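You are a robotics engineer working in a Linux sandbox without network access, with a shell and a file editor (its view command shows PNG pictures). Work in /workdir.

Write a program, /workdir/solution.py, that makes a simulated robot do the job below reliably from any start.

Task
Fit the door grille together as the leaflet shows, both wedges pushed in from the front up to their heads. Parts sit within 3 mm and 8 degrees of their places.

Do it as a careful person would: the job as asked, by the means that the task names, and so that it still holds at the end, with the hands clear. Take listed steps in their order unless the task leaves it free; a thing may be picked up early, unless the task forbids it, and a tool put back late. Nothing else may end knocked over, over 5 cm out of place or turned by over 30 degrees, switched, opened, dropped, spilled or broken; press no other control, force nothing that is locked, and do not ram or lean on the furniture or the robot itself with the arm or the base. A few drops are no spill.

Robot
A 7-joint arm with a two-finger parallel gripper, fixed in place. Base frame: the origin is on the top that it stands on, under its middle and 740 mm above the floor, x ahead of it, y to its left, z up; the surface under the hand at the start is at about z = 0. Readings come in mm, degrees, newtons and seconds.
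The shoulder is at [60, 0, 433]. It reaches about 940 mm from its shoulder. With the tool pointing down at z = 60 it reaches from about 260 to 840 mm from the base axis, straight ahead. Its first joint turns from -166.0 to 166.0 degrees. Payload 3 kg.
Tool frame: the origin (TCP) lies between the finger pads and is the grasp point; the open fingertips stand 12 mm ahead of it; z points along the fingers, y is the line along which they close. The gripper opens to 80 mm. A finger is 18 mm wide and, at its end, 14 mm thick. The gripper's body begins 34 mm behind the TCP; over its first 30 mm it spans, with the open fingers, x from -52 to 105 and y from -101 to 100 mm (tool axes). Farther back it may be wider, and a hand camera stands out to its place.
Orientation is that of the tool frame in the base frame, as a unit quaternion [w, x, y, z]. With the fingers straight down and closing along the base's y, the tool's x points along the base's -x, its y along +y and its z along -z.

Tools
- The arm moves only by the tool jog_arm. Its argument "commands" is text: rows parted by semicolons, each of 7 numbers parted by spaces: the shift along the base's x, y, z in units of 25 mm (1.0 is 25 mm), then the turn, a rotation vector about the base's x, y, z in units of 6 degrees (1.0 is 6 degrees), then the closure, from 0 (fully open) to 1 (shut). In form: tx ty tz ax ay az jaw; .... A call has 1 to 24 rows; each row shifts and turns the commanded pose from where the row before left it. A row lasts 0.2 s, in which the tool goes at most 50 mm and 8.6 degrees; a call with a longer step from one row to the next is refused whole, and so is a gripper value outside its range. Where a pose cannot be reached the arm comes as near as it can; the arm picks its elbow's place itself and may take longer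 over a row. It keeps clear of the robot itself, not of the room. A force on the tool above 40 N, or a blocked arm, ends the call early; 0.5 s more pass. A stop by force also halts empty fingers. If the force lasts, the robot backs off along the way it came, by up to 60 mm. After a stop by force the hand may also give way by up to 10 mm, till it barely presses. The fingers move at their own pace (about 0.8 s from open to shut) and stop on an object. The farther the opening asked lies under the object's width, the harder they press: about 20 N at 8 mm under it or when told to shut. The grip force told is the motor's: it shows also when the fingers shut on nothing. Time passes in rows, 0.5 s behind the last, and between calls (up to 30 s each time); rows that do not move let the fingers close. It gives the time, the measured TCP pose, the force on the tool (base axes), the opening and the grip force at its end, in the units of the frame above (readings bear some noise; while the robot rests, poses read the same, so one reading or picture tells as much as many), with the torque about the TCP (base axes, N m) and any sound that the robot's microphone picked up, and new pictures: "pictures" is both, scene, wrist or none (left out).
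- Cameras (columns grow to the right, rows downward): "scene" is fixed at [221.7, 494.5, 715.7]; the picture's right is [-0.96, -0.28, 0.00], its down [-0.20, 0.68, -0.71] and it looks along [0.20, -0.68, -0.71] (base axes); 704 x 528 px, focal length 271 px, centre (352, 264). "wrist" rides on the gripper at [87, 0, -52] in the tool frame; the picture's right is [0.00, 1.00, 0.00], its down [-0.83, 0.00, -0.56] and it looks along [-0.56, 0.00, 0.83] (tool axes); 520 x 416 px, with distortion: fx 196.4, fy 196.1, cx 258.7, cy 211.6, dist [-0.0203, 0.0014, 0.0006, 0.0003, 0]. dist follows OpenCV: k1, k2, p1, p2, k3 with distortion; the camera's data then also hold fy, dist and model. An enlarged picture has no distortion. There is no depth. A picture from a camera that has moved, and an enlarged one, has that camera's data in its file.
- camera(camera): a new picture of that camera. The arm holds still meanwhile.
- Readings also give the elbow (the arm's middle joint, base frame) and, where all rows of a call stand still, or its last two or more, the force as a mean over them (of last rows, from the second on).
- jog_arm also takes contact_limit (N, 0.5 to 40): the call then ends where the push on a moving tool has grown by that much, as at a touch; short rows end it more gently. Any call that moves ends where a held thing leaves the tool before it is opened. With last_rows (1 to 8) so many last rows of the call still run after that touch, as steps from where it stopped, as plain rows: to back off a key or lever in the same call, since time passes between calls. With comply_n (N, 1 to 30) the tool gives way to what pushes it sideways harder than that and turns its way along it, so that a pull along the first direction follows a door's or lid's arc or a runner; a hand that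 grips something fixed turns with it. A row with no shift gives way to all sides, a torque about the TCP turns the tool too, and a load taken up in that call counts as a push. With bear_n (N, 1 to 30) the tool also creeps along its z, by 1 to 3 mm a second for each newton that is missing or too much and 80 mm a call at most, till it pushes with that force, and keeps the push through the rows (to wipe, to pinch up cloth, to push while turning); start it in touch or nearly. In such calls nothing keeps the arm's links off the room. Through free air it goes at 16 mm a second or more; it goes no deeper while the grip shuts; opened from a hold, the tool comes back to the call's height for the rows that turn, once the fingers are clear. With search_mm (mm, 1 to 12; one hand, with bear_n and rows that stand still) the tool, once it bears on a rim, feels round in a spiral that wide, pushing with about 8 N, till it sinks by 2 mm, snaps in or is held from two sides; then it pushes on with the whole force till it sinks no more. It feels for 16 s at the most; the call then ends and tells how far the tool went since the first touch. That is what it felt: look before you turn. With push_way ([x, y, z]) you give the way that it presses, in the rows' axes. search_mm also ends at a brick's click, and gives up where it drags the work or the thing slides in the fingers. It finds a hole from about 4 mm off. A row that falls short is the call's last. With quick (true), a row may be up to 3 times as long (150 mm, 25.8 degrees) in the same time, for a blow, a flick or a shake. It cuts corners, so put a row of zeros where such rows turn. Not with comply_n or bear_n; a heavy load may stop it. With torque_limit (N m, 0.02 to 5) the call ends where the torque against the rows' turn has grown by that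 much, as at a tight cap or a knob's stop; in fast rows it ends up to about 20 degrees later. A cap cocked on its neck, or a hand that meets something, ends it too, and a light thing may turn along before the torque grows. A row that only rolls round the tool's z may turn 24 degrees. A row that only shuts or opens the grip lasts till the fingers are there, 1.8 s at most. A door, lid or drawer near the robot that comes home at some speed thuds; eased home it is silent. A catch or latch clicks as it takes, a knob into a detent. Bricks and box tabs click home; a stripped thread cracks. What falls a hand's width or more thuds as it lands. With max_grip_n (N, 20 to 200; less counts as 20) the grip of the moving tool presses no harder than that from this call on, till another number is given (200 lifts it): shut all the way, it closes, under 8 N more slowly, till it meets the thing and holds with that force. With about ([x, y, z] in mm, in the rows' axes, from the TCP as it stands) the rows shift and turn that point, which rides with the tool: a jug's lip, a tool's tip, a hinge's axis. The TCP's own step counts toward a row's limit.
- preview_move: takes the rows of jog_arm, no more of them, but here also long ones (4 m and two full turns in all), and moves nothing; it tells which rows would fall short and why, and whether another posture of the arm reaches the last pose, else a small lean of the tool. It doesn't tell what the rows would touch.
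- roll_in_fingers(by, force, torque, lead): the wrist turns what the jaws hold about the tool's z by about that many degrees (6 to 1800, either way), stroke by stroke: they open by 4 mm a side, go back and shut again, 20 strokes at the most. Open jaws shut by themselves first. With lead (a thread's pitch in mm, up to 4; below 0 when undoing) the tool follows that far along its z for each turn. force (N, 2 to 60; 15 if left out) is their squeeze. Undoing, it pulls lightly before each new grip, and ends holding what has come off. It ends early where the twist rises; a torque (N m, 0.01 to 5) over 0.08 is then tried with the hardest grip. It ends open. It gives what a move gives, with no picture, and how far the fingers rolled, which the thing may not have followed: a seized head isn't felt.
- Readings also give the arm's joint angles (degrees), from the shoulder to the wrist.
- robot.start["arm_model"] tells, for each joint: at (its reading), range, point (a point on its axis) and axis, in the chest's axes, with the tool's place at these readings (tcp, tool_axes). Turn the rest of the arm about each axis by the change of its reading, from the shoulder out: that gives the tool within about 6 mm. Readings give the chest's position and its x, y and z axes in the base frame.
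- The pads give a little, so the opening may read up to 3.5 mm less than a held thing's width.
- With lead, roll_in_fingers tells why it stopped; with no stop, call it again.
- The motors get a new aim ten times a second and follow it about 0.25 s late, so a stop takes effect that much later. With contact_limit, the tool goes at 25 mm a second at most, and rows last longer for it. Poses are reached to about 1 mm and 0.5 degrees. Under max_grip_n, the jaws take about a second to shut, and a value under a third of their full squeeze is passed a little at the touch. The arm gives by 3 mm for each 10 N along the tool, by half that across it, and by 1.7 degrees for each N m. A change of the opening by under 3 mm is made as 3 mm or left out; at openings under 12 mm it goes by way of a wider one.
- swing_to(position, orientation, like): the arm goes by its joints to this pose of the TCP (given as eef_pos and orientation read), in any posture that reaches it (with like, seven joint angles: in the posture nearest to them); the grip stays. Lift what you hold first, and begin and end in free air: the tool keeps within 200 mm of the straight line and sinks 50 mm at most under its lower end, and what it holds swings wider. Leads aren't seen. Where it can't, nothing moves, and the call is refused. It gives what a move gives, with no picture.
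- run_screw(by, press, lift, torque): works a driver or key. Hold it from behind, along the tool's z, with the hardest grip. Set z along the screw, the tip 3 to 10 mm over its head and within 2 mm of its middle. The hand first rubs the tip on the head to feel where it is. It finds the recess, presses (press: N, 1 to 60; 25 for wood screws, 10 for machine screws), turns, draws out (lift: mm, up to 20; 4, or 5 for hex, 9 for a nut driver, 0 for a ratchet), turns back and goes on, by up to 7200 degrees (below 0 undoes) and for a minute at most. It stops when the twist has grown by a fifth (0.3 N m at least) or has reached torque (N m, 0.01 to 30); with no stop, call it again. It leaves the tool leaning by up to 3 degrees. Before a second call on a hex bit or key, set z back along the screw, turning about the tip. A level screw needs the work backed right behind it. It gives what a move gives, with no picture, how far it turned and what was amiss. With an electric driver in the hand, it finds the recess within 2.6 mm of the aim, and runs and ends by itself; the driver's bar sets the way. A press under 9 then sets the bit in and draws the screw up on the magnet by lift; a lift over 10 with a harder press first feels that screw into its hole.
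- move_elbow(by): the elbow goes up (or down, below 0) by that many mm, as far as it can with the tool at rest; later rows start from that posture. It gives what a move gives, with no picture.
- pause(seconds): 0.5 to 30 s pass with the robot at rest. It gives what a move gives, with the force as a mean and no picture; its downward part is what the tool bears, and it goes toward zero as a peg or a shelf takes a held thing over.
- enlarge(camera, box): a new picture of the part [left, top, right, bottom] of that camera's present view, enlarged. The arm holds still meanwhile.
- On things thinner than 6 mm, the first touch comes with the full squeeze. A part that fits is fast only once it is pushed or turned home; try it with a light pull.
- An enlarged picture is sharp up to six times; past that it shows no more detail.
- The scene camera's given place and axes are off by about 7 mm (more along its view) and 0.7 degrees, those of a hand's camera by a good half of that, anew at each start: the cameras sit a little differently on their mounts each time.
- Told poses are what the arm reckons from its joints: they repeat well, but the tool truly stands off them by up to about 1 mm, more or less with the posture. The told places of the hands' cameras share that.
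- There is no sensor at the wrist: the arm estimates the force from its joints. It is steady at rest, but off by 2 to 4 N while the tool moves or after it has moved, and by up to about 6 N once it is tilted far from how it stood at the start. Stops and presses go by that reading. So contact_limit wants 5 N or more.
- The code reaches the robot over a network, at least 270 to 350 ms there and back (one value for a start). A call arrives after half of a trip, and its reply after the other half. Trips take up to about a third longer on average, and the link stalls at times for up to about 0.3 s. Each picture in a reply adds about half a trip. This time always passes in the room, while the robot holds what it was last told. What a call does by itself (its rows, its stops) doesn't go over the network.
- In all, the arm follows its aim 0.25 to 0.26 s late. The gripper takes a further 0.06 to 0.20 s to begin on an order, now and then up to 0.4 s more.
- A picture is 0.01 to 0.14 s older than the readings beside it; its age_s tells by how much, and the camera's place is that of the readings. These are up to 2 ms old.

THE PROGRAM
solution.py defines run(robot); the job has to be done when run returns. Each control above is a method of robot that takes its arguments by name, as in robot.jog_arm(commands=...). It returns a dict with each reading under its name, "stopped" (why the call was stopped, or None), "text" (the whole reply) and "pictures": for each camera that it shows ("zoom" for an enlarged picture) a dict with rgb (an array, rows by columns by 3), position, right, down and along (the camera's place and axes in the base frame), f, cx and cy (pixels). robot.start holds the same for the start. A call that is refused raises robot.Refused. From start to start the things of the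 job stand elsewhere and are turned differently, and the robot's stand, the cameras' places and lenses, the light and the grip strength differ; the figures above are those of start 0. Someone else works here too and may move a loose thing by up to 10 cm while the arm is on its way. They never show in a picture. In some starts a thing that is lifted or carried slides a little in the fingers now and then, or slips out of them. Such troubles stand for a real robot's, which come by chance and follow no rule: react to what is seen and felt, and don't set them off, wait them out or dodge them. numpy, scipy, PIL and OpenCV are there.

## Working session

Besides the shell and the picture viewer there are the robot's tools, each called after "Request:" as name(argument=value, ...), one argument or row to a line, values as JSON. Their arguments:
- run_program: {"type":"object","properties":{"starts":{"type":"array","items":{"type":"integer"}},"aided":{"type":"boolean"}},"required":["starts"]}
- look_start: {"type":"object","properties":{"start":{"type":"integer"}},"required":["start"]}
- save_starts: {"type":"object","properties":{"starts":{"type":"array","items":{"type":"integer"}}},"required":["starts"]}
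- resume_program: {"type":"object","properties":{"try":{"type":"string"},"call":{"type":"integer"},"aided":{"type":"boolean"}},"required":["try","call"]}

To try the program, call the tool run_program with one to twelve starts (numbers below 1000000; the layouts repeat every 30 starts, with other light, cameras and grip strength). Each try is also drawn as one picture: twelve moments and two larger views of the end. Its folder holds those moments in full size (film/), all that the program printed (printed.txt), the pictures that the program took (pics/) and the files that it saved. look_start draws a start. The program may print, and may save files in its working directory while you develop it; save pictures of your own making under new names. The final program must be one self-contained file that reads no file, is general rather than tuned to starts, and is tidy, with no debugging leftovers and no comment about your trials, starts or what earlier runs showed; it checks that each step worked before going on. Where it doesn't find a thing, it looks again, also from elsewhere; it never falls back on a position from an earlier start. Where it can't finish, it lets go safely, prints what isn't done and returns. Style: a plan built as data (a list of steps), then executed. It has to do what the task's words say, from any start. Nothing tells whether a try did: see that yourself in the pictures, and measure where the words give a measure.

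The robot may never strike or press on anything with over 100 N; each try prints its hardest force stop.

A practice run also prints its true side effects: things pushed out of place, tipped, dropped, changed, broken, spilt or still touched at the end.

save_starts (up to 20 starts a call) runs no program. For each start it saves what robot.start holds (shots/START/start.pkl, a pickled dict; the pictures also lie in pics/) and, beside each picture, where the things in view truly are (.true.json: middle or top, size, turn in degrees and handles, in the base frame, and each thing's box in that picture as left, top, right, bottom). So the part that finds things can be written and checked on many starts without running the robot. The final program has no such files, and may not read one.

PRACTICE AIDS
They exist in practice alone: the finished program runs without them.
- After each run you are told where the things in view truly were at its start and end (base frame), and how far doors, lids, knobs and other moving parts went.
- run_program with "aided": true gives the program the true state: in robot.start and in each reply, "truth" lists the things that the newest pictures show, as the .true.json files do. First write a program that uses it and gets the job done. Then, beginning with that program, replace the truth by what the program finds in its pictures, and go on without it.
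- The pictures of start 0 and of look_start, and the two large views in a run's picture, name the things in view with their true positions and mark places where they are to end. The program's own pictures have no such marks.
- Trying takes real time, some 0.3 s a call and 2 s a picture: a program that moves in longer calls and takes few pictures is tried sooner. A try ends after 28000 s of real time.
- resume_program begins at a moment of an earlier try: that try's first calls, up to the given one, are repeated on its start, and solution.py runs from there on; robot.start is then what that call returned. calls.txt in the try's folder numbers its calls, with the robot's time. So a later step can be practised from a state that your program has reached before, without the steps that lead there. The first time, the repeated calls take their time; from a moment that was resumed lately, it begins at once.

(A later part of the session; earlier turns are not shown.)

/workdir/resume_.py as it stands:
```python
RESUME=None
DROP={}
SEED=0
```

```bash
cd /workdir && ls && wc -l src/*.py && cat mk.sh build.sh lg.sh && cat exp5.py
```

```text
__pycache__
a.pkl
a.txt
b.pkl
b.txt
build.sh
cal0.pkl
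cal1.pkl
cal1.py
cal2.py
col.pkl
col.py
colrows.pkl
colrows2.pkl
colstat.py
d1.py
d10.py
d11.py
d12.py
d13.py
d14.py
d15.py
d16.py
d17.py
d18.py
d19.py
d2.py
d20.py
d21.py
d22.py
d23.py
d24.py
d25.py
d26.py
d27.py
d28.py
d29.py
d3.py
d30.py
d31.py
d32.py
d33.py
d34.py
d35.py
d36.py
d37.py
d38.py
d39.py
d4.py
d40.py
d41.py
d42.py
d43.py
d44.py
d45.py
d46.py
d47.py
d48.py
d49.py
d5.py
d50.py
d51.py
d52.py
d53.py
d54.py
d55.py
d56.py
d6.py
d7.py
d8.py
d9.py
dev.py
dims.py
e1.py
e2.py
e3.py
e4.py
e5.py
e6.py
e7.py
e8.py
e9.py
ed.py
exp1.py
exp2.py
exp3.py
exp4.py
exp5.py
exp6.py
exp7.py
gt.pkl
lg.sh
lib0.py
mk.sh
mont.py
nr1.pkl
ortho.py
ov.py
p1.py
p2.py
pics
resume_.py
runs
shots
solution.py
src
src_bak6
src_bak7
src_bak8
start0
sv.py
tile.py
tr.py
   178 src/a_geom.py
    97 src/b_shapes.py
   263 src/c_vision.py
   153 src/d_kin.py
   135 src/e_arm.py
   192 src/f_find.py
   198 src/g_kinds.py
   418 src/h_bench.py
   239 src/i_choose.py
   360 src/j_job.py
  2233 total
#!/bin/bash
# mk.sh [state.pkl] : dev build, optionally resuming from a saved state
cd /workdir
python - "$@" <<'PY'
import sys,pickle
if len(sys.argv)>1:
    d=open(sys.argv[1],'rb').read(); W=pickle.loads(d); print('resume at call',W['n'])
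    import zlib,base64; s=f"import zlib,base64\nRESUME=zlib.decompress(base64.b64decode({base64.b64encode(zlib.compress(d))!r}))\n"
else: s='RESUME=None\n'
import os; open('resume_.py','w').write(s+'DROP='+os.environ.get('DROP','{}')+'\nUPTO='+os.environ.get('UPTO','99')+'\nSEED='+os.environ.get('SEED','0')+'\n')
PY
./build.sh exp5.py resume_.py
#!/bin/bash
cd /workdir; cat src/*.py "$@" > solution.py; python -m py_compile solution.py && wc -l solution.py
#!/bin/bash
grep -v "^  File\|^    \|^Trace\|^<run" /workdir/runs/$1/log.txt | awk -v a=${2:-0} -v b=${3:-9999} '$1>=a && $1<=b' | cut -c1-190


# ---- dev wrapper ----
import pickle,time,os,traceback,resource
np.set_printoptions(precision=1,suppress=True,linewidth=200)
LOG=[]; SHOTS=[]; TRUTH=[]; print0=print
def print(*a): note('!!',*a)
def flat(t):
    if isinstance(t,dict): return [t] if 'name' in t else [x for v in t.values() for x in flat(v)]
    return [x for v in t for x in flat(v)] if isinstance(t,(list,tuple)) else []
class Counting:
    def __init__(s,r,n=0): s.r=r; s.start=r.start; s.Refused=r.Refused; s.n=n; s.t=0; s.last=None
    def __getattr__(s,k):
        def call(**kw):
            s.n+=1
            try: rep=getattr(s.r,k)(**kw)
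            except s.Refused as e: note('REFUSED',k,str(e)[:150]); raise
            s.t=rep.get('time_s',s.t); s.last=rep
            if rep.get('truth'): TRUTH[:]=flat(rep['truth'])
            if rep.get('stopped'): note('  stop:',str(rep['stopped'])[11:60],np.array(rep['ft_force']))
            if k=='preview_move' and 'fall short' in rep['text']: note('  preview:',rep['text'][:160])
            return rep
        return call
def note(*a): LOG.append(f'{R.n} {R.t:.0f}s '+' '.join('['+' '.join(('%.1f'%v).replace('-0.0','0').replace('0.0','0') if abs(v)<10 else '%.0f'%v for v in x)+']' if isinstance(x,np.ndarray) else str(x) for x in a)); open('log.txt','a').write(LOG[-1]+'\n')
def draw(view,things,tag):
    im=np.clip(255*(view.rgb[:,:,::-1]/255.*1.2)**0.8,0,255).astype('u1').copy()
    for t,col in zip(things,((0,255,0),(255,0,255),(0,255,255))):
        P,D,r=view.contour(t,[o for o in things if o is not t],4)
        for p in view.project(apply(t.pose,P))[0]: im[int(round(p[1])),int(round(p[0]))]=col
    cv2.putText(im,tag,(5,18),0,0.55,(0,255,255),1); cv2.imwrite(f'o{R.n:03d}_{len(SHOTS):03d}.jpg',im); SHOTS.append(1)
SHAPES={k.name:k.shape for k in (*KINDS.values(),GRILLE_FRAME,LEAFLET_STAND,*HOLDERS)}; SHAPES['stand']=STAND
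def save(J,name):
    b,a=J.bench,J.arm
    pickle.dump(dict(start=J.start0,n=R.n,things=[(t.name,t.pose,t.slack,t.pivot) for t in b.things],loose=[b.things.index(t) for t in b.loose],
        fitted={PLAN.index(s):b.things.index(t) for s,t in J.fitted.items()},base=b.base,planes=b.planes,bare=b.bare,votes=b.votes,mount=a.mount.pose,colour=a.mount.table_colour,
        cam=a.camera_readings,aim=a.aim,pose=a.pose,joints=a.joints,opening=a.opening,width=a.width,barred=J.barred,truth=list(TRUTH)),open(name,'wb'))
def restore(J,W):
    b,a=J.bench,J.arm; b.things=[Thing(n,SHAPES[n],p,s,v) for n,p,s,v in W['things']]; b.loose=[b.things[i] for i in W['loose']]
    J.fitted={PLAN[k]:b.things[i] for k,i in W['fitted'].items()}; b.base,b.planes,b.bare=W['base'],W['planes'],W['bare']; b.votes=W['votes']
    a.mount.pose,a.mount.table_colour,a.camera_readings,a.aim,a.pose,a.joints,a.opening,a.width,J.barred=(W[k] for k in 'mount colour cam aim pose joints opening width barred'.split())
def instrument(J):
    b,a=J.bench,J.arm; V=[]; globals()['Bench']=lambda arm:(b.__init__(arm),b)[1]
    def wrap(o,name,f):
        g=getattr(o,name); setattr(o,name,lambda *x,**k:f(g,*x,**k))
    def view(g,*x):
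        v=g(*x); V.append(v); del V[:-2]; VIEWS.append((R.n,a.pose,a.width,a.joints)); return v
    def confirm(g,part):
        p=part.pose; V.clear(); LAST[0]=None; ex=b.examine; b.examine=lambda q:None
        try: r=g(part)
        finally: b.examine=ex
        note(' confirm',part.name,r,'%.2f'%LAST[1],twist(inv(p)@LAST[0].pose),*tru(LAST[0]))
        for v in V: draw(v,[LAST[0]],'confirm')
        if not r: b.examine(part)
        return r
    def feel(g,base,in_base):
        p=base.pose; ln=a.line
        def line(*x,**k):
            r=ln(*x,**k); note('  touch',twist(inv(p@in_base)@J.carried.pose),'F',a.force); return r
        a.line=line
        try: g(base,in_base)
        finally: a.line=ln
        note(' feel',twist(inv(p)@base.pose))
    wrap(J,'feel_for_middle',feel)
    def take(g,m):
        note('TAKE',m.part.name,m.part.middle.round(),'cost %.1f tilt %.0f'%(m.cost,angle((m.part.pose@m.grip.pose)[:3,2],-Z)),'makeshift'*bool(m.grip.landing),*(('to',m.goal[:2,3]) if m.laid else ())); g(m); note(' width',a.width)
    def drag(g,m):
        L=inv(b.base); tool=L@m.part.pose@m.grip.pose
        note('DRAG',m.part.name,apply(L,m.part.middle),'to',apply(L,m.laid.middle),'tool',tool[:3,3],tool[:3,2],'cost %.0f'%m.cost); g(m)
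    def wipe(g,way,f):
        p=a.pose; g(way,f); note(' wiped',(inv(b.base)@p)[:3,3],(inv(b.base)@a.pose)[:3,3],'F',a.force)
    wrap(J,'drag',drag); wrap(a,'wipe',wipe)
    def tru(p):
        c=[t for t in TRUTH if t['name']==p.name]
        if not c: return ()
        t=min(c,key=lambda t:np.linalg.norm(t['centre']-p.middle)); return ('TRUE',t['centre']-p.middle,'tilt %d/%d'%(t['tilt'],angle(p.pose[:3,2],Z)))
    def settle_(t,*x,**k):
        r=settle0(t,*x,**k); LAST[:]=[t,r]; return r
    settle0=settle; LAST=[None,0]; globals()['settle']=settle_
    def sight(g,base=None):
        V.clear(); n=0; h=b.held; before=h.pose; LAST[0]=None
        try: return g(base)
        finally:
            part=replace(h,pose=a.pose@h.pose); G=b.named(base.name)[0].pose if base else None
            free=twist(inv(a.pose@before@h.pivot)@LAST[0].pose@h.pivot)[[0,2,4]] if LAST[0] else '-'
            note(' sight %.2f'%(verdict(part,V[n:],b.things) or 0),'free %.2f'%LAST[1],free,'hand',twist(inv(h.pivot)@J.move.grip.settled@h.pose@h.pivot)[[0,1,2,4]],*(('base',twist(inv(G)@base.pose)[[0,1,5]]) if base else ()),*tru(part))
            for v in V[n:]: draw(v,[part]+([base] if base else []),'sight')
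    def press(g,step,base,in_base):
        try: g(step,base,in_base)
        finally:
            if b.held: note(' pressed',twist(inv(base.pose@in_base)@J.carried.pose),'F',a.force)
    def look_over(g,step,views):
        r=g(step,views); p=J.fitted[step]; note(' look_over',step.what[:14],r and twist(inv(p.pose)@r.pose)[:3],'%.2f'%(verdict(p,views,b.without(p)) or 0),*tru(p))
        for v in views: draw(v,[p],'over')
        return r
    wrap(J,'press_home',press); wrap(J,'look_over',look_over)
    def complete(g,step):
        if not b.held: save(J,f'state{R.n:03d}.pkl')
        if len(J.fitted)>=UPTO: raise SystemError('enough')
        note('STEP',step.what,'cpu',round(time.process_time())); return g(step)
    def find(g,wanted,*x,**k):
        r=g(wanted,*x,**k)
        if wanted and J.move: note(' find',[w.name[:6] for w in wanted],*[x for t in r for x in (t.name[:6],apply(inv(b.base),t.middle),*tru(t))])
        return r
    def examine(g,part):
        n=len(b.phantoms); g(part); p=part if len(b.phantoms)>n else b.things[-1]
        note(' examine',part.name,'PHANTOM' if p is part else '%.2f'%(verdict(p,V,b.without(p)) or 0),apply(inv(b.base),p.middle),*tru(p))
        for v in V: draw(v,[p],'examine')
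    rng=np.random.default_rng(int(abs(a.pose[:3,3].sum())*10)+R.n+SEED); dropped=Counter()
    FUSE=[None]
    def grasp(g,part):
        g(part); FUSE[0]=None
        if rng.random()<DROP.get(part.name,DROP.get('all',0))*0.3**dropped[len(J.fitted)]: FUSE[0]=int(rng.integers(4,34))+4*('picket' in part.name)
    def lose(go_on):
        FUSE[0]=None; dropped[len(J.fitted)]+=1; note('INJECT',b.held.name,apply(inv(b.base),a.pose[:3,3])); a.opening=a.width+14
        with suppress(Slip): go_on()
        a.aim=a.pose; a.jaws(0); raise Slip()
    def jog(g,steps,**o):
        if FUSE[0] is None or not b.held or a.opening>0: return g(steps,**o)
        k=FUSE[0]; FUSE[0]-=len(steps)
        if k>=len(steps): return g(steps,**o)
        FUSE[0]=None
        if k and not g(steps[:k],**o): return False
        lose(lambda:g((list(steps[k:k+2])+[np.zeros(6)]*2)[:3]))
    def swing(g,last):
        if FUSE[0] is None or not b.held or a.opening>0: return g(last)
        k=FUSE[0]/14; FUSE[0]-=14
        if k>=1: return g(last)
        FUSE[0]=None; first=a.joints; k=min(max(k,0.03),0.95); g(first+k*(last-first))
        nxt=a.chain.forward(first+min(1,k+20/np.abs(last-first).max())*(last-first))[0]
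        lose(lambda:a.line(nxt,pace=30))
    def disarm(g,*x): FUSE[0]=None; return g(*x)
    wrap(J,'grasp',grasp); wrap(a,'jog',jog); wrap(J,'let_go',disarm); wrap(J,'feel_for_middle',disarm)
    wrap(b,'examine',examine); wrap(a,'swing',swing)
    wrap(a,'view',view); wrap(b,'confirm',confirm); wrap(J,'take',take); wrap(J,'sight',sight); wrap(J,'advance',complete); wrap(b,'find',find)
def run(robot):
    global R,VIEWS; VIEWS=[]
    W=pickle.loads(RESUME) if RESUME else None
    R=Counting(robot,W['n'] if W else 0)
    if W: R.start=W['start']
    J=Job(R); J.start0={k:v for k,v in R.start.items() if k!='truth'}
    if W: restore(J,W); J.explore=lambda *a:None
    instrument(J)
    try: J.run()
    except Exception as e: note('EXC',repr(e)); print0(LOG[-1]); open('log.txt','a').write(traceback.format_exc())
    save(J,'state_end.pkl'); pickle.dump(VIEWS,open('views.pkl','wb'))
    print0(sum('!!' in l for l in LOG),'setbacks',len(J.fitted),'fitted; t',R.t,'cpu',round(time.process_time()),'MB',resource.getrusage(0).ru_maxrss//1024)
```

```bash
cd /workdir && cat src/j_job.py
```

```text
# ---------------------------------------------------------------------------
# The job
# ---------------------------------------------------------------------------

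TRIES = 8                                   # setbacks that a step may have
MOVES = 20                                  # moves that a step may take
NUDGES = ((0, 0), (0, 0), *both_ways(*np.array([(1.5, 0), (0, 1.5), (3, 0), (4.5, 0)])))   # along and across the view
BEARING = 12                                # newtons with which a part is dragged
ARRIVED, SEATED = 5.0, 2.5                  # millimetres from its seat at which a part is let go, and is passed
AS_TAKEN = (0.2, 0.1, 0.02, 0.1, 0.15, 0.1)     # slack of a part in the fingers: along the pads, across them and up
SLIDING, SWINGING = (0.4, 0.1, 1, 0.1, 0.2, 0.1), (0.7, 0.1, 1, 0.1, 1, 0.1)    # of a short part and of a long one
SLIDES = [shift(*way) for way in (*both_ways(3 * X, 3 * Z, 8 * Z), -15 * Z)]
SWINGS = [*SLIDES, turn(Y, 8), turn(Y, -8)]
SIDES = ((90, 55), (60, 45), (120, 45), (270, 35))  # bearings and slants from which the grille is looked over


class Job:
    def __init__(self, robot):
        self.arm = Arm(robot)
        self.bench = Bench(self.arm)
        self.fitted = {}                    # the part that each step has put in its seat
        self.barred = []                    # tool poses that have turned out to be of no use
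        self.move = None                    # the move under way
        self.setbacks = Counter()           # how often each step has gone wrong

    def to_do(self):
        return [step for step in PLAN if step not in self.fitted]

    def choose(self):
        """The next move. If there is none, the parts in question are measured anew."""
        steps = self.to_do()
        for odd in (False, True):
            if move := Planner(self.bench, steps, self.barred, odd).next_move():
                return move
        self.barred.clear()
        for part in [part for part in self.bench.loose if part.name == steps[0].kind.name]:
            self.bench.examine(part)
        raise Setback("there is no way to take it")

    # -- taking and leaving --

    @property
    def kind(self):
        return KINDS[self.move.part.name]

    @property
    def carried(self):
        """The part in the fingers, in the base frame."""
        return replace(self.bench.held, pose=self.arm.pose @ self.bench.held.pose)

    def approach(self, tool, start):
        """Goes to where the way to a tool pose starts; that pose is barred if the arm doesn't get there."""
        with suppress(Blocked):
            if self.bench.travel(start):
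                return
        self.barred.append(tool)
        raise Setback("there is no free way")

    def grasp(self, part):
        """Comes in along the fingers and closes them on a part. They may touch down a little early."""
        arm, grip, short = self.arm, self.move.grip, 0.0
        tool = part.pose @ grip.pose
        aim = tool @ arm.lag
        if not (arm.line(self.kind.backed(aim), aim @ shift(z=-18), pace=5, contact_limit=10)
                and arm.line(aim, pace=2, contact_limit=10)):
            short = max(1 - (inv(tool) @ arm.pose)[2, 3], 1)
            if short > 3.5:
                self.barred.append(tool)
                self.bench.examined.clear()
                arm.line(self.kind.backed(tool), pace=10)
                raise Setback("the fingers met something")
            arm.line(tool @ shift(z=-short))
        arm.jaws(0)
        if not (EMPTY if grip.landing else grip.width - 4) < arm.width < grip.width + grip.gape + 2.5:
            self.barred.append(tool)
            self.bench.examined.clear()
            self.let_go(grip.opening)
            raise Setback("the fingers did not close on it")
        self.bench.forget(part)
        self.bench.held = Thing(part.name, part.shape, shift(z=short) @ inv(grip.settled), AS_TAKEN,
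                                grip.settled @ inv(tool) @ shift(*tool[:3, 3]) @ turn(Z, yaw_of(tool @ turn(Z, 90)) - 90))

    def reach_for(self, move):
        """Brings the fingers before a part and makes sure of its place; returns the tool pose to go on to."""
        arm, part, self.move = self.arm, move.part, move
        arm.jaws(min(arm.opening, move.grip.opening))
        tool = part.pose @ move.grip.pose
        self.approach(tool, self.kind.backed(tool))
        arm.jaws(move.grip.opening)
        expected = part.pose
        if not self.bench.confirm(part) or (apart(part.pose, expected) > (5, 10)).any():
            raise Setback("it is no longer where it was")
        return part.pose @ move.grip.pose

    def drag(self, move):
        """Bears on a part with the shut finger tips and draws it along, then looks where it has got to."""
        arm, bench = self.arm, self.bench
        way = (move.goal - move.part.pose)[:3, 3]
        tool = self.reach_for(move)
        self.barred.append(tool)
        arm.line(tool @ shift(z=-12), pace=5, contact_limit=10)
        arm.line(shift(z=-6) @ tool, pace=1.5, contact_limit=6)
        arm.wipe(way, BEARING)
        arm.line(shift(z=15) @ arm.aim, pace=5)
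        bench.forget(move.part)
        bench.add_loose(move.laid)
        bench.examine(move.laid)

    def take(self, move):
        arm, part, tool = self.arm, move.part, self.reach_for(move)
        way_out = [shift(z=self.kind.rise) @ tool]
        if move.laid is None and half_in(part, move.goal):
            way_out = [move.goal @ shift(*self.kind.entries[-1]) @ move.grip.pose]
        if not arm.reaches(self.kind.backed(tool), tool, *way_out):
            self.barred.append(tool)
            raise Setback("the arm does not reach it that way")
        self.grasp(part)
        if not arm.line(*way_out, pace=5, contact_limit=20):
            self.barred.append(tool)
            arm.line(tool, pace=2, contact_limit=10)
            self.let_go(move.grip.opening)
            raise Setback("it did not come up")

    def let_go(self, opening, sweep=None):
        """Opens the fingers and draws them back. With a sweep, their tips first push the part over."""
        arm, self.bench.held = self.arm, None
        arm.jaws(opening)
        if sweep is not None:
            arm.line(shift(z=12) @ arm.aim, shift(*sweep + 12 * Z) @ arm.aim, pace=4, contact_limit=10)
        arm.line(self.kind.backed(arm.aim), pace=10)

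    def sight(self, base=None):
        """Measures how the part sits in the fingers and, in the same pictures, the thing that takes it."""
        if self.arm.width < EMPTY:
            raise Slip()
        views, bases = self.bench.pictures(self.carried), [base] if base else []
        slack, hops = (SWINGING, SWINGS) if self.kind.long else (SLIDING, SLIDES)
        part, slid = self.carried, replace(self.carried, slack=slack)
        others = [thing for thing in self.bench.things if base is None or thing.name != base.name]
        if verdict(part, views, [*others, *bases]) is None:
            fit(bases, views, [*others, part], reaches=(2, 1.5, 1, 0.7, 0.5, 0.5))
            return
        fit([part, *bases], views, others)
        score = verdict(part, views, [*others, *bases]) or 0.0
        slid_score = settle(slid, views, [*others, *bases], 3, hops)
        if max(score, slid_score) < LIKELY:
            raise Setback("it does not sit in the fingers as it should")
        if slid_score > 1.15 * score + 0.03:
            part = slid
        self.bench.held.pose = inv(self.arm.pose) @ part.pose

    def set_down(self, goal, part, blind):
        """Brings the part in the fingers to a pose on the bench, from which it settles as the part given."""
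        arm, bench, above = self.arm, self.bench, shift(z=self.kind.rise)
        self.approach(goal @ self.move.grip.settled, above @ goal @ inv(bench.held.pose))
        if not blind:
            self.sight()
        tool = goal @ inv(bench.held.pose) @ arm.lag
        arm.line(above @ tool, shift(z=-2) @ tool, pace=2, contact_limit=8)
        fall = (part.middle - apply(goal, part.shape.middle)) * (1, 1, 0)
        self.let_go(self.move.grip.parting, 20 * unit(fall) if np.linalg.norm(fall) > 12 else None)
        bench.add_loose(part)
        if not bench.confirm(part):
            raise Setback("it did not stay where it was set down")

    def lay_down(self):
        """Lowers whatever is in the fingers onto free table, or else where it is, and lets go."""
        arm, bench = self.arm, self.bench
        hang = np.linalg.norm(bench.held.corners, axis=1).max()
        spots = bench.spots(self.carried, self.kind.fallen[0])
        with suppress(Setback):
            any(bench.travel(place @ shift(z=hang + 20) @ DOWN) for _, place in spots[:24:3])
        arm.line(shift(z=15 - arm.aim[2, 3]) @ arm.aim, pace=3, contact_limit=8)
        self.let_go(arm.width + 14)

    def unload(self):
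        """Frees the hand: puts the part back where it was taken, or else down on the table."""
        self.arm.wait()
        if self.arm.width < EMPTY:
            self.bench.held = None
        if self.bench.held and not self.move.grip.landing and not half_in(self.move.part, self.move.goal):
            with suppress(Setback):
                self.set_down(self.move.part.pose, self.move.part, False)
            self.arm.wait()
        if self.bench.held and self.arm.width >= EMPTY:
            self.lay_down()
        self.bench.held = None

    # -- fitting --

    def feel_for_middle(self, base, in_base):
        """Touches the posts with a rail from the front and from behind, and corrects the frame's place by that."""
        arm, aim, seat, touches = self.arm, self.arm.aim, base.pose @ in_base, []
        for way in both_ways(6 * seat[:3, 1]):
            arm.line(shift(*way) @ aim, pace=1.5, contact_limit=10)
            touches.append(twist(inv(seat) @ self.carried.pose))
        base.pose = seat @ untwist(np.mean(touches, 0) * (0, 1, 0, 0, 0, 1)) @ inv(in_base)

    def press_home(self, kind, base, in_base):
        """Takes the part in the fingers down its way in, with new aims until it has reached its seat."""
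        arm, lag, out = self.arm, np.eye(4), unit(kind.entries[-1])

        def go(*offsets, pace=2.0, force=kind.push):
            tools = [base.pose @ in_base @ shift(*offset) @ inv(self.bench.held.pose) @ lag for offset in offsets]
            return arm.line(*tools, pace=pace, contact_limit=force)

        def clears_shoulders():
            self.feel_for_middle(base, in_base)
            go(Z * (kind.shoulders + 4), Z * (kind.shoulders - 5), pace=1.5)
            self.sight()
            return angle(self.carried.pose[:3, 2], Z) < 1.5

        for offset in kind.entries:
            if not go(offset, pace=5):
                raise Setback("it met something on its way in")
            self.sight(base)
            lag = arm.lag
            go(offset)
        for along, across in NUDGES:
            sideways = unit(np.cross(out, self.bench.held.pose[:3, :3].T @ arm.camera[:3, 2]))
            aside = along * np.cross(sideways, out) + across * sideways
            if not kind.shoulders:
                go(kind.entries[-1] + aside, aside - 4 * out)
            elif go(kind.entries[-1] + aside, Z * (kind.shoulders + 4) + aside) and clears_shoulders():
                go(Z * kind.drop)
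            if arm.width < EMPTY:
                raise Slip()
            if abs(twist(inv(base.pose @ in_base @ shift(z=kind.drop)) @ self.carried.pose)[:3] @ out) < ARRIVED:
                return
            if not go(kind.entries[-1], pace=5, force=20):
                return
            self.sight(base)
        raise Setback("it did not go into its seat")

    def insert(self, step):
        """Brings the part in the fingers to its seat. One that slips out on its way in may still have got there."""
        bench, goal = self.bench, self.move.goal
        base = replace(bench.named(step.onto.name)[0], slack=(1.5, 1.5, 0.03, 0.02, 0.02, 0.3), pivot=np.eye(4))
        in_base = inv(base.pose) @ goal
        self.approach(goal @ shift(z=step.kind.drop) @ self.move.grip.pose,
                      goal @ shift(*step.kind.entries[0]) @ inv(bench.held.pose))
        with suppress(Slip):
            self.press_home(step.kind, base, in_base)
        self.let_go(self.move.grip.parting)
        self.fitted[step] = Thing(step.kind.name, step.kind.shape, goal)
        bench.things.append(self.fitted[step])
        correction = base.pose @ in_base @ inv(goal)
        for thing in (*bench.named(GRILLE_FRAME.name), *self.fitted.values()):
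            thing.pose = correction @ thing.pose

    # -- checking --

    def look_over(self, step, views):
        """A fitted part as these pictures show it, in its seat or part way out; None if they don't show it."""
        part, out = self.fitted[step], unit(step.kind.entries[-1])
        slack = (*(0.2 + 2 * np.abs(out)), 0.05, 0.05, 0.05)
        trials = [replace(part, pose=part.pose @ shift(*k * out), slack=slack) for k in (0, 5, 10, 16, 24)]
        trials += [replace(part, pose=part.pose @ alike, slack=slack, pivot=inv(alike)) for alike in step.kind.lookalikes]
        scores = [settle(trial, views, self.bench.without(part), 2) for trial in trials]
        best = np.argmax(np.multiply(scores, [1.3, 1, 1, 1, 1, *[1.15] * len(step.kind.lookalikes)]))
        return trials[best] if scores[best] > SURE else None

    def inspect(self, step, views):
        """Makes sure that a part is in its seat, looking from other sides where there is doubt.

        One that is not counts as loose again."""
        part, sightings = self.fitted[step], []
        for side in (None, *SIDES):
            seen = self.look_over(step, [self.bench.close_up(part, *side)] if side else views)
            if seen and apart(part.pose, seen.pose)[1] < 8 and (
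                    twist(inv(part.pose) @ seen.pose)[:3] @ unit(step.kind.entries[-1]) < SEATED):
                return
            sightings += [seen] if seen and side else []
            if len(sightings) > 1:
                break
        self.bench.forget(self.fitted.pop(step))
        if sightings:
            self.bench.add_loose(sightings[-1])
        raise Setback(f"the {step.what} is not in its seat")

    def review(self, kinds):
        """Looks over all fitted parts of some kinds."""
        steps = [step for step in self.fitted if step.kind in kinds]
        corners = np.concatenate([self.fitted[step].corners for step in steps])
        views = [self.bench.look_at(corners, *side, 260) for side in SIDES[1:3]]
        for step in steps:
            self.inspect(step, views)

    # -- the steps --

    def explore(self):
        """Gets to know the bench, from other sides if it fails."""
        for aside in (0, 35, -35):
            self.bench = Bench(self.arm)
            try:
                self.bench.explore([step.kind for step in PLAN], aside)
                return
            except Setback as setback:
                print(f"looking round: {setback}")
        raise Setback("the bench could not be made out")

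    def advance(self, step):
        """Makes one move towards a step's end, and checks it."""
        near, wanted = self.arm.pose[:3, 3] if self.move else self.bench.base[:3, 3], self.to_do()
        if self.bench.held:
            self.unload()
        self.bench.restock([later.kind for later in wanted], near)
        if self.bench.missing([step.kind]):
            self.setbacks[step] += TRIES // 2
            raise Setback("it is not to be found")
        move = self.choose()
        if not move.grip.width:
            self.drag(move)
        elif move.laid:
            self.take(move)
            self.set_down(move.goal, move.laid, bool(move.grip.landing))
        else:
            self.take(move)
            self.insert(step)
            self.inspect(step, self.bench.pictures(self.fitted[step]))
            if step.review:
                self.review(step.review)

    def carry_out(self):
        """Works through the plan in its order; a part found out of its seat comes up again."""
        moves, setbacks = Counter(), self.setbacks
        while steps := self.to_do():
            step = steps[0]
            if moves[step] >= MOVES or setbacks[step] >= TRIES:
                raise Setback(f"the {step.what} could not be fitted")
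            moves[step] += 1
            try:
                self.advance(step)
            except Setback as setback:
                print(f"{step.what}: {setback}")
                setbacks[step] += 1

    def withdraw(self):
        """Leaves the hand empty and in free air."""
        with suppress(Setback):
            if self.bench.held:
                self.unload()
        with suppress(Setback):
            self.bench.get_clear()

    def run(self):
        try:
            self.explore()
            self.carry_out()
        except (Setback, self.arm.robot.Refused) as reason:
            print(f"Stopped: {reason}")
        self.withdraw()
        left = [step.what for step in self.to_do()]
        print(f"Not fitted: {', '.join(left)}." if left else "The grille is together.")


def run(robot):
    Job(robot).run()
```

```bash
cd /workdir && cat src/h_bench.py
```

```text
# ---------------------------------------------------------------------------
# The bench: what stands where, and how to get about between it all
# ---------------------------------------------------------------------------

CLEAR, SURE, LIKELY = 0.4, 0.28, 0.18       # verdicts on a find
REACH = 880
CLIMBS = 30                                 # how many steps the search for a way into free air may try


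def details(thing):
    """Groups of points that are worth a picture each: the whole of a short part, the ends of a long one."""
    size = np.ptp(thing.shape.bounds, axis=0)
    cube = np.array(list(product((-1, 1), repeat=3)))
    if size.max() < 100:
        return [apply(thing.pose, thing.shape.middle + cube * (size / 2 + 14))]
    end = (size == size.max()) * (size / 2 - 12)
    return [apply(thing.pose, thing.shape.middle + sign * end + cube * 30) for sign in (1, -1)]


def awkwardness(places):
    """What it costs to work at places that lie close to the robot or far from it."""
    return ((np.linalg.norm(places, axis=-1) - 540) / 160) ** 4


class Bench:
    def __init__(self, arm):
        self.arm = arm
        self.things = [Thing("stand", STAND, np.eye(4))]
        self.loose = []                     # those of the things that are parts still to be fitted
        self.examined = Counter()           # how many closer looks in a row have found a loose part where it is
        self.bearings = cycle((90, 60, 120, 20, 160))   # from which those looks are taken
        self.phantoms = []                  # sightings that a closer look did not bear out
        self.held = None                    # the part in the fingers, in the tool frame
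        self.base = np.eye(4)               # the table under the frame, with -y to the front
        self.body = Thing("body", BODY, np.eye(4))
        self.planes = [(0, 0, 1, -280)]     # until the bench is known, the hand stays high
        self.cells = np.mgrid[-REACH:REACH + 1:10, -REACH:REACH + 1:10, 0:1].T[0].astype(float)
        self.votes = np.zeros(self.cells.shape[:2])     # pictures that show bare table in a cell, less those that don't
        self.bare = self.votes > 0

    def named(self, name):
        return [thing for thing in self.things if thing.name == name]

    def without(self, *left_out):
        return [thing for thing in self.things if thing not in left_out]

    def add_loose(self, part):
        self.things.append(part)
        self.loose.append(part)

    def forget(self, thing):
        self.things, self.loose = self.without(thing), [part for part in self.loose if part is not thing]

    def room(self, things=None):
        clouds = [thing.cloud for thing in (self.things if things is None else things)]
        return Room(self.arm.chain, np.concatenate(clouds), self.planes)

    # -- getting about --

    def steps_from(self, pose):
        """Poses a short step away: first the usual ways up, then ways round an obstacle."""
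        out = unit((pose[:3, 3] - self.arm.chain.points[0]) * (1, 1, 0))
        side, here = np.cross(Z, out), shift(*pose[:3, 3])
        yield from (shift(*45 * unit(way)) @ pose for way in (Z, -pose[:3, 2], Z + out, Z - out))
        yield from (shift(*30 * way) @ pose for way in both_ways(out, side))
        for axis in both_ways(out, side, Z):
            yield shift(z=25) @ here @ turn(axis, 10) @ inv(here) @ pose

    def climbs(self, room, wary, pose, joints=None):
        """Ways from a pose out into free air, each with the posture at its end."""
        arm = self.arm
        least = np.minimum(Room.LEAST, room.gaps(pose, arm.span, self.held) - 0.5)
        ways, seen = [(0.0, [pose], arm.chain.solve(pose) if joints is None else joints)], set()
        for _ in range(CLIMBS):
            if not ways:
                return
            _, way, joints = ways.pop()
            if joints is not None and wary.swing_is_free(joints, joints, arm.span, self.held):
                yield way, joints
            for step in self.steps_from(way[-1]):
                key = tuple(np.round(twist(inv(pose) @ step) / (20, 20, 20, 8, 8, 8)))
                toll = math.inf if key in seen else room.toll([way[-1], step][joints is None:], arm.span, self.held,
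                                                              least, joints)
                if toll < 10 and (after := arm.chain.solve(step, joints)) is not None:
                    seen.add(key)
                    tight = (30 - np.r_[wary.gaps(step, arm.span, self.held), wary.links_gap(after)]).clip(0).sum()
                    ways.append((toll / 4 + tight / 25 + abs(450 - step[2, 3]) / 40 + len(way) / 3
                                 + max(after[3] - 145, 0) / 15, [*way, step], after))
            ways.sort(key=lambda entry: -entry[0])

    def detour(self, first, last):
        """A posture half way between two others, with the tool high over the front of the frame; None if none."""
        pose = self.arm.chain.forward((first + last) / 2)[0]
        pose[:3, 3] = apply(self.base, (0, -60, 450))
        return self.arm.chain.solve(pose, (first + last) / 2)

    def route(self, goal):
        """A way up, the postures to swing through and a way down to a goal; None if there is none."""
        arm, room = self.arm, self.room()
        if room.toll([goal], arm.span, self.held) == math.inf:
            return None
        if ((apart(arm.aim, goal) < (120, 20)).all()
                and room.toll([arm.aim, goal], arm.span, self.held, np.full(3, 8), arm.joints) < 3):
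            return [goal], [], []
        wary, ups, downs = self.room([*self.things, self.body]), [], []
        for up, down in zip_longest(self.climbs(room, wary, arm.aim, arm.joints), self.climbs(room, wary, goal)):
            ups, downs = ups + [up] * bool(up), downs + [down] * bool(down)
            ends = [pair for pair in product(ups, downs) if pair[0] is up or pair[1] is down]
            routes = [(rise[1:], [first, last], sink[-2::-1]) for (rise, first), (sink, last) in ends]
            routes.sort(key=lambda route: len(route[0]) + len(route[2]))
            routes += [(rise, [first, via, last], sink) for rise, (first, last), sink in routes[-1:]
                       if len(ends) > 5 and (via := self.detour(first, last)) is not None]
            for route in routes:
                if all(wary.swing_is_free(*pair, arm.span, self.held) for pair in pairwise(route[1])):
                    return route
        return None

    def glide(self, poses):
        """Goes straight from pose to pose, feeling its way where room is scarce; tells whether it got there."""
        arm, room = self.arm, self.room()
        gaps = [room.gaps(pose, arm.span, self.held).min()
                for a, b in pairwise([arm.aim, *poses]) for pose in between(a, b, 12)]
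        return arm.line(*poses, **({"pace": 5, "contact_limit": 12} if min(gaps, default=40) < 6 else {}))

    def travel(self, goal):
        """Goes to a pose; tells whether there was a way. The route is made anew if the arm's posture drifts off it."""
        arm = self.arm
        for _ in range(8):
            route = self.route(goal)
            if route is None:
                break
            up, postures, down = route
            went = self.glide(up)
            if went and postures:
                if not self.room([*self.things, self.body]).swing_is_free(arm.joints, postures[1], arm.span, self.held, 4):
                    continue
                went = all(arm.swing(joints) for joints in postures[1:]) and self.glide(down)
            if not went:
                raise Blocked()
            return True
        return False

    def get_clear(self):
        ways = self.climbs(self.room(), self.room([*self.things, self.body]), self.arm.aim, self.arm.joints)
        for way, _ in islice(ways, 1):
            self.glide(way[1:])

    # -- looking --

    def look_at(self, points, bearing=90.0, slant=25.0, distance=420.0, screens=None):
        """A picture of some points, as nearly as can be along a bearing (90: from the front) and a slant.

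        It is taken past some things that may screen them, by default the tall ones."""
        screens = screens or self.named("stand") + self.named("leaflet")
        arm, middle = self.arm, (points.min(0) + points.max(0)) / 2
        sight = apply(turn(Z, yaw_of(self.base) + bearing) @ turn(Y, -slant), -Z)
        poses = [arm.facing(middle, distance + more, yaw_of(self.base) + yaw, tilt)
                 for yaw in range(0, 360, 45) for tilt in (-6, 9, 22, 34, 48, 62) for more in (0, 90)]
        room, costs = self.room([*self.things, self.body]), []
        for pose in poses:
            arm.lens.told = pose @ arm.camera
            blocked = arm.lens.hidden(points[::1 + len(points) // 40] + Z, screens)
            costs.append(angle(arm.lens.told[:3, 2], sight) + 0.3 * angle(pose[:3, 2], -Z) + 60 * blocked.mean()
                         + np.linalg.norm(arm.lens.told[:3, 3] - middle) / 12)
        for k in np.argsort(costs)[:60]:
            if room.toll([poses[k]], arm.span, self.held) < 1 and self.travel(poses[k]):
                break
        return arm.view(points)

    def close_up(self, part, bearing, slant):
        view = self.look_at(part.corners, bearing, slant, 270, self.without(part))
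        view.scenery = list(self.things)
        return view

    def pictures(self, thing):
        """Pictures of a thing from where the hand is."""
        views = [self.arm.view(points) for points in details(thing)]
        for view in views:
            view.scenery = [*self.things, thing]
        return views

    def note_bare_table(self, view):
        """Keeps track of where the table top, all in one piece, is bare."""
        at = view.index(self.cells)
        self.votes += view.unexplained(self.things)[at] * np.sign(view.paints[TABLE][at] - 0.4)
        bare = (self.votes > 0) & (np.linalg.norm(self.cells, axis=2) < REACH)
        for plane in self.planes[1:]:
            bare &= self.cells @ plane[:3] + plane[3] > 0
        pieces = ndimage.label(ndimage.binary_opening(bare, iterations=1))[0]
        near = pieces[np.linalg.norm(self.cells - self.base[:3, 3], axis=2) < 250]
        self.bare = np.isin(pieces, near[near > 0])

    def on_table(self, points):
        """Which points lie over the table top, as far as its extent is known."""
        sides = ConvexHull(self.cells[self.bare, :2]).equations if self.bare.any() else np.zeros((1, 3))
        return (points[..., :2] @ sides[:, :2].T + sides[:, 2]).max(-1) < 10

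    def places(self, centre, radius, step):
        """Points of the table top around a centre."""
        places = grid(centre * (1, 1, 0), radius, step)
        return places[self.on_table(places)]

    def shelves(self, places):
        """The points above these places that lie on level tops of things."""
        for thing in self.things:
            for piece in thing.shape.pieces:
                corners = apply(thing.pose, piece.corners)
                top = corners[corners[:, 2] > corners[:, 2].max() - 0.8]
                if len(top) == 4 and np.ptp(top, axis=0).max() > 60:
                    sides = ConvexHull(top[:, :2]).equations
                    yield places[(places[:, :2] @ sides[:, :2].T + sides[:, 2]).max(1) < 0] + Z * top[0, 2]

    def spots(self, part, rest):
        """Places on free table for a resting part, well apart from each other and each with a cost, best first."""
        covered = cKDTree(np.r_[self.cells[~self.bare, :2], self.room(self.without(part)).cloud[:, :2]])
        places = self.places(self.base[:3, 3], 500, 20)
        places = places[awkwardness(places) < 2.5]
        far = np.linalg.norm(places - part.middle, axis=1) / 400 + awkwardness(places)
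        footprint, spots = apply(rest.pose, part.shape.cloud[::5]), []
        for yaw in range(0, 360, 15):
            turned = turn(Z, yaw_of(self.base) + yaw)
            clear = covered.query((places[:, None] + apply(turned, footprint))[..., :2])[0].min(1, initial=60)
            costs = np.where(clear > 10, (60 - clear) / 15 + far, np.inf)
            while costs.min() < np.inf:
                place = places[costs.argmin()]
                spots.append((costs.min(), shift(*place) @ turned))
                costs[np.linalg.norm(places - place, axis=1) < 65] = np.inf
        return sorted(spots, key=lambda spot: spot[0])

    def free_run(self, part, way, most):
        """How far a part can slide one way before it meets something."""
        skin = part.shape.skin[::1 + len(part.shape.skin) // 200]
        lengths = np.arange(6, most + 9, 6)
        points = apply(part.pose, skin[:, 0] - 2 * skin[:, 1]) + lengths[:, None, None] * way
        blocked = np.zeros(len(lengths), bool)
        for thing in self.without(part):
            local = apply(inv(thing.pose), points)
            near = ((local > thing.shape.bounds[0]) & (local < thing.shape.bounds[1])).all(2)
            blocked[np.nonzero(near)[0][thing.shape.contains(local[near])]] = True
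        return lengths[blocked].min(initial=most + 6) - 6

    def sightings(self, kind, views, centre, radius, count, fallen):
        """Things of a kind that these pictures may show, each with its score. Fallen ones may lie on or lean on others."""
        rough = []
        for rest in (*kind.rests, *((*kind.fallen, *kind.leaning) if fallen else ())):
            places = self.places(centre, radius, rest.step)
            if fallen and not rest.height and rest not in kind.leaning:
                places = np.concatenate([places, *self.shelves(places)])
            for k, (paint, place) in enumerate(proposals(views, self.things, rest, places, yaw_of(self.base))):
                if k >= (2 * count + 3 if sum(entry[0] > SURE for entry in rough) >= count else 12 if fallen else 24):
                    break
                thing = rest.thing(kind.name, place)
                showing = [view for view in views if support(view, thing, self.things)[2] > 0.3]
                if showing and not any(overlaps(thing, other) for other in self.things + self.phantoms):
                    weight = min(paint, 1) ** 0.5
                    rough.append((weight * settle(thing, showing, self.things, 1.6 * rest.step), weight, thing, showing))
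        rough.sort(key=lambda entry: -entry[0])
        for score, weight, thing, showing in rough[:count + 2]:
            if score > 0.05:
                score = settle(thing, showing, self.things, 1.5, hops_on_table(thing))
                if fallen and showing[1:]:
                    score = loosen(thing, showing, self.things, score)
                    score = tell_apart(thing, showing, self.things, score, kind.lookalikes)
                yield weight * score, thing

    def find(self, wanted, views, centre, radius, least, fallen=False):
        """Adds to the things the best sightings of the kinds listed, one for each entry; returns them."""
        sightings = [(score, kind, thing) for kind in dict.fromkeys(wanted)
                     for score, thing in self.sightings(kind, views, centre, radius, wanted.count(kind), fallen)]
        wanted, found = list(wanted), []
        for score, kind, thing in sorted(sightings, key=lambda sighting: -sighting[0]):
            share = 0.2 if thing.pose[2, 2] > 0.95 else 0.07        # upright parts reach into their holders
            if score > least and kind in wanted and not any(
                    overlaps(thing, other, share) or overlaps(other, thing) for other in self.things):
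                wanted.remove(kind)
                self.things.append(thing)
                found.append(thing)
                self.loose += [thing] * (kind.name in KINDS)
        return found

    def missing(self, wanted):
        """Those of the kinds listed for which no loose part is known."""
        return list((Counter(wanted) - Counter(KINDS[part.name] for part in self.loose)).elements())

    def find_parts(self, wanted, views, centre, radius, fallen):
        """Finds missing parts, the long ones before those that could be taken for a piece of them.

        Returns those that need a closer look."""
        doubtful = []
        for long, least in product((True, False), (SURE, (SURE + LIKELY) / 2, LIKELY)[::1 + fallen]):
            kinds = [kind for kind in self.missing(wanted) if kind.long == long]
            found = self.find(kinds, views, centre, radius, least, fallen)
            doubtful += found if fallen or least < SURE else []
        return doubtful

    def confirm(self, part):
        """Fits a loose part to new pictures; tells whether it is there. If in doubt, it is examined.

        Closer looks are trusted where these pictures don't show the part, or where two of them agree."""
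        trial, looks = replace(part), self.examined[part]
        score = settle(trial, self.pictures(part), self.without(part), 4, hops_on_table(part))
        if score > (LIKELY if looks else CLEAR):
            part.pose = trial.pose
        elif looks < (2 if score else 1):
            self.examine(part)
            return False
        return True

    def examine(self, part):
        """Measures a loose part anew from two sides, however it lies, or forgets it if it isn't there."""
        bearing = next(self.bearings)
        views = [self.close_up(part, bearing + aside, 35) for aside in (-45, 45)]
        self.forget(part)
        for found in self.find([KINDS[part.name]], views, part.middle, 35, LIKELY, True):
            self.examined[found] = 1 + self.examined[part] * (np.linalg.norm(found.middle - part.middle) < 3)
            return
        self.phantoms.append(part)

    def search(self, wanted, patches, bearings, views, fallen):
        """Adds pictures of some patches of the table to the views, and finds missing parts on those patches."""
        for bearing, patch in product(bearings, patches):
            views.append(self.look_at(patch, bearing, 28))
            self.note_bare_table(views[-1])
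        corners = np.concatenate(patches)
        centre, radius = corners.mean(0), np.linalg.norm(corners - corners.mean(0), axis=1).max()
        doubtful = self.find_parts(wanted, views, centre, radius, fallen)
        if not fallen:
            self.find(HOLDERS, views, centre, radius, 0.08)
        for part in doubtful:
            self.examine(part)

    def restock(self, wanted, near):
        """Looks from ever new sides for missing parts: around a point first, then all over the table."""
        around = [apply(shift(*near[:2]) @ turn(Z, yaw_of(self.base)), rect(330, 330, 0))]
        views, self.phantoms = [], []
        for patches, bearings in ((around, (50, 130)), (around, (230, 310)), (self.patches(), (45,)),
                                  (self.patches(), (135,)), (around, (0, 180)), (self.patches(), (270,))):
            if self.missing(wanted):
                self.search(wanted, patches, bearings, views, True)
        self.phantoms = []

    # -- getting to know the bench --

    def find_frame(self, aside):
        arm = self.arm
        shoulder = arm.chain.points[0] * (1, 1, 0)
        above = shift(*shoulder) @ turn(Z, yaw_of(np.c_[arm.pose[:3, 3] - shoulder])) @ shift(380, 0, 520)
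        for yaw, tilt in ((0, 15), (50, 5), (-50, 5), (0, -15)):
            self.travel(above @ turn(Z, yaw + aside) @ turn(Y, tilt) @ DOWN)
            picture = arm.view()
            for colour in commonest_colours(picture, grid(arm.pose[:3, 3] * (0.7, 0.7, 0), 350, 12)):
                arm.mount.table_colour = colour
                for frame in self.find([GRILLE_FRAME], [copy(picture)], np.zeros(3), REACH - 150, 0.22):
                    beside = [np.linspace((-170, y, 0), (170, y, 0), 40) for y in both_ways(46, 56)]
                    arm.mount.table_colour = commonest_colours(picture, apply(frame.pose, np.concatenate(beside)))[0]
                    return frame, picture
        raise Setback("the frame of the grille is not to be seen")

    def calibrate(self, frame, views, pad_views):
        """Measures the frame and the wrist camera's mount together, from pictures of several sides.

        The finger tips then tell where the camera sits, and the frame how it is turned."""
        mount, rough, trials = self.arm.mount, frame.pose, []
        for x, y in product((0, 9, -9), repeat=2):
            frame.pose, mount.pose = shift(*rough[:2, 3]) @ turn(Z, yaw_of(rough)) @ shift(x, y), np.eye(4)
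            frame.slack, mount.slack = (10, 10, 0, 0, 0, 3), (0.5, 0.5, 0.5, 0.05, 0.05, 0.05)
            fit([frame], views, mounts=[mount], reaches=np.repeat((14, 12, 10, 8, 6, 4), 2), spacing=8)
            frame.slack, mount.slack = (10, 10, 0, 0, 0, 3), (4, 4, 4, 0.5, 0.5, 0.5)
            fit([frame], views, mounts=[mount], reaches=(4, 3, 2, 2, 1.5, 1, 1, 0.7, 0.7))
            trials.append((min(support(view, frame, [])[0] for view in views), frame.pose, mount.pose))
        score, frame.pose, mount.pose = max(trials, key=lambda trial: trial[0])
        if score < 0.3:
            raise Setback("the frame could not be measured")
        mount.pivot, mount.slack = inv(self.arm.camera @ mount.pose), (1, 1, 1, 0, 0, 0)
        fit([Thing("pads", PADS, np.eye(4))], pad_views, mounts=[mount], reaches=(2.5, 2, 1.5, 1, 0.7, 0.5, 0.5))
        mount.slack = (0, 0, 0, 0.3, 0.3, 0.3)
        fit([frame], views, mounts=[mount], reaches=(3, 2, 1.5, 1.5, 1, 1, 1))
        self.base = frame.pose

    def find_front(self, frame):
        """Finds the leaflet, which stands behind the grille, and turns the frame's axes to suit."""
        views = []
        for bearing in (0, 180, 90, 270):
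            views.append(self.look_at(grid(self.base[:3, 3], 480, 60), bearing, 10, 520))
            for leaflet in self.find([LEAFLET_STAND], views, self.base[:3, 3], 450, 0.22):
                if (leaflet.middle - frame.middle) @ self.base[:3, 1] < 0:
                    frame.pose, self.base = frame.pose @ turn(Z, 180), self.base @ turn(Z, 180)
                views.append(self.look_at(grid(leaflet.middle, 380, 60), 90, 30, 480))
                self.forget(leaflet)
                if not self.find([LEAFLET_STAND], views, leaflet.middle, 250, 0.22):
                    self.things.append(leaflet)
                back = self.base[:3, 1]
                self.planes = [(0, 0, 1, 0), np.r_[-back, (self.things[-1].corners @ back).max() + 20]]
                return views
        raise Setback("the leaflet is not to be seen")

    def patches(self):
        """Squares that cover the table within reach, in rows along the grille."""
        local = apply(inv(self.base), self.cells[self.bare])
        square = np.floor(local[:, :2] / 280 + (0.5, 0.9)).astype(int)
        keys, counts = np.unique(square, axis=0, return_counts=True)
        keys = sorted(keys[counts > 90], key=lambda key: (key[1], key[0] * (-1) ** abs(key[1])))
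        return [apply(self.base @ shift(*(key - (0, 0.4)) * 280), rect(330, 330, 0)) for key in keys]

    def explore(self, wanted, aside):
        """Finds everything on the bench. All looks at the frame are taken some degrees aside."""
        frame, overview = self.find_frame(aside)
        self.base = frame.pose
        views, pad_views = [], []
        for bearing, slant in ((0, 30), (90, 20), (180, 25), (270, 25)):
            views.append(self.look_at(frame.corners, bearing + aside, slant, 340))
            pad_views += self.arm.pad_views()
        self.calibrate(frame, views, pad_views)
        for view in (overview, *self.find_front(frame)):
            self.note_bare_table(view)
        self.search(wanted, self.patches(), (90,), views, False)
```

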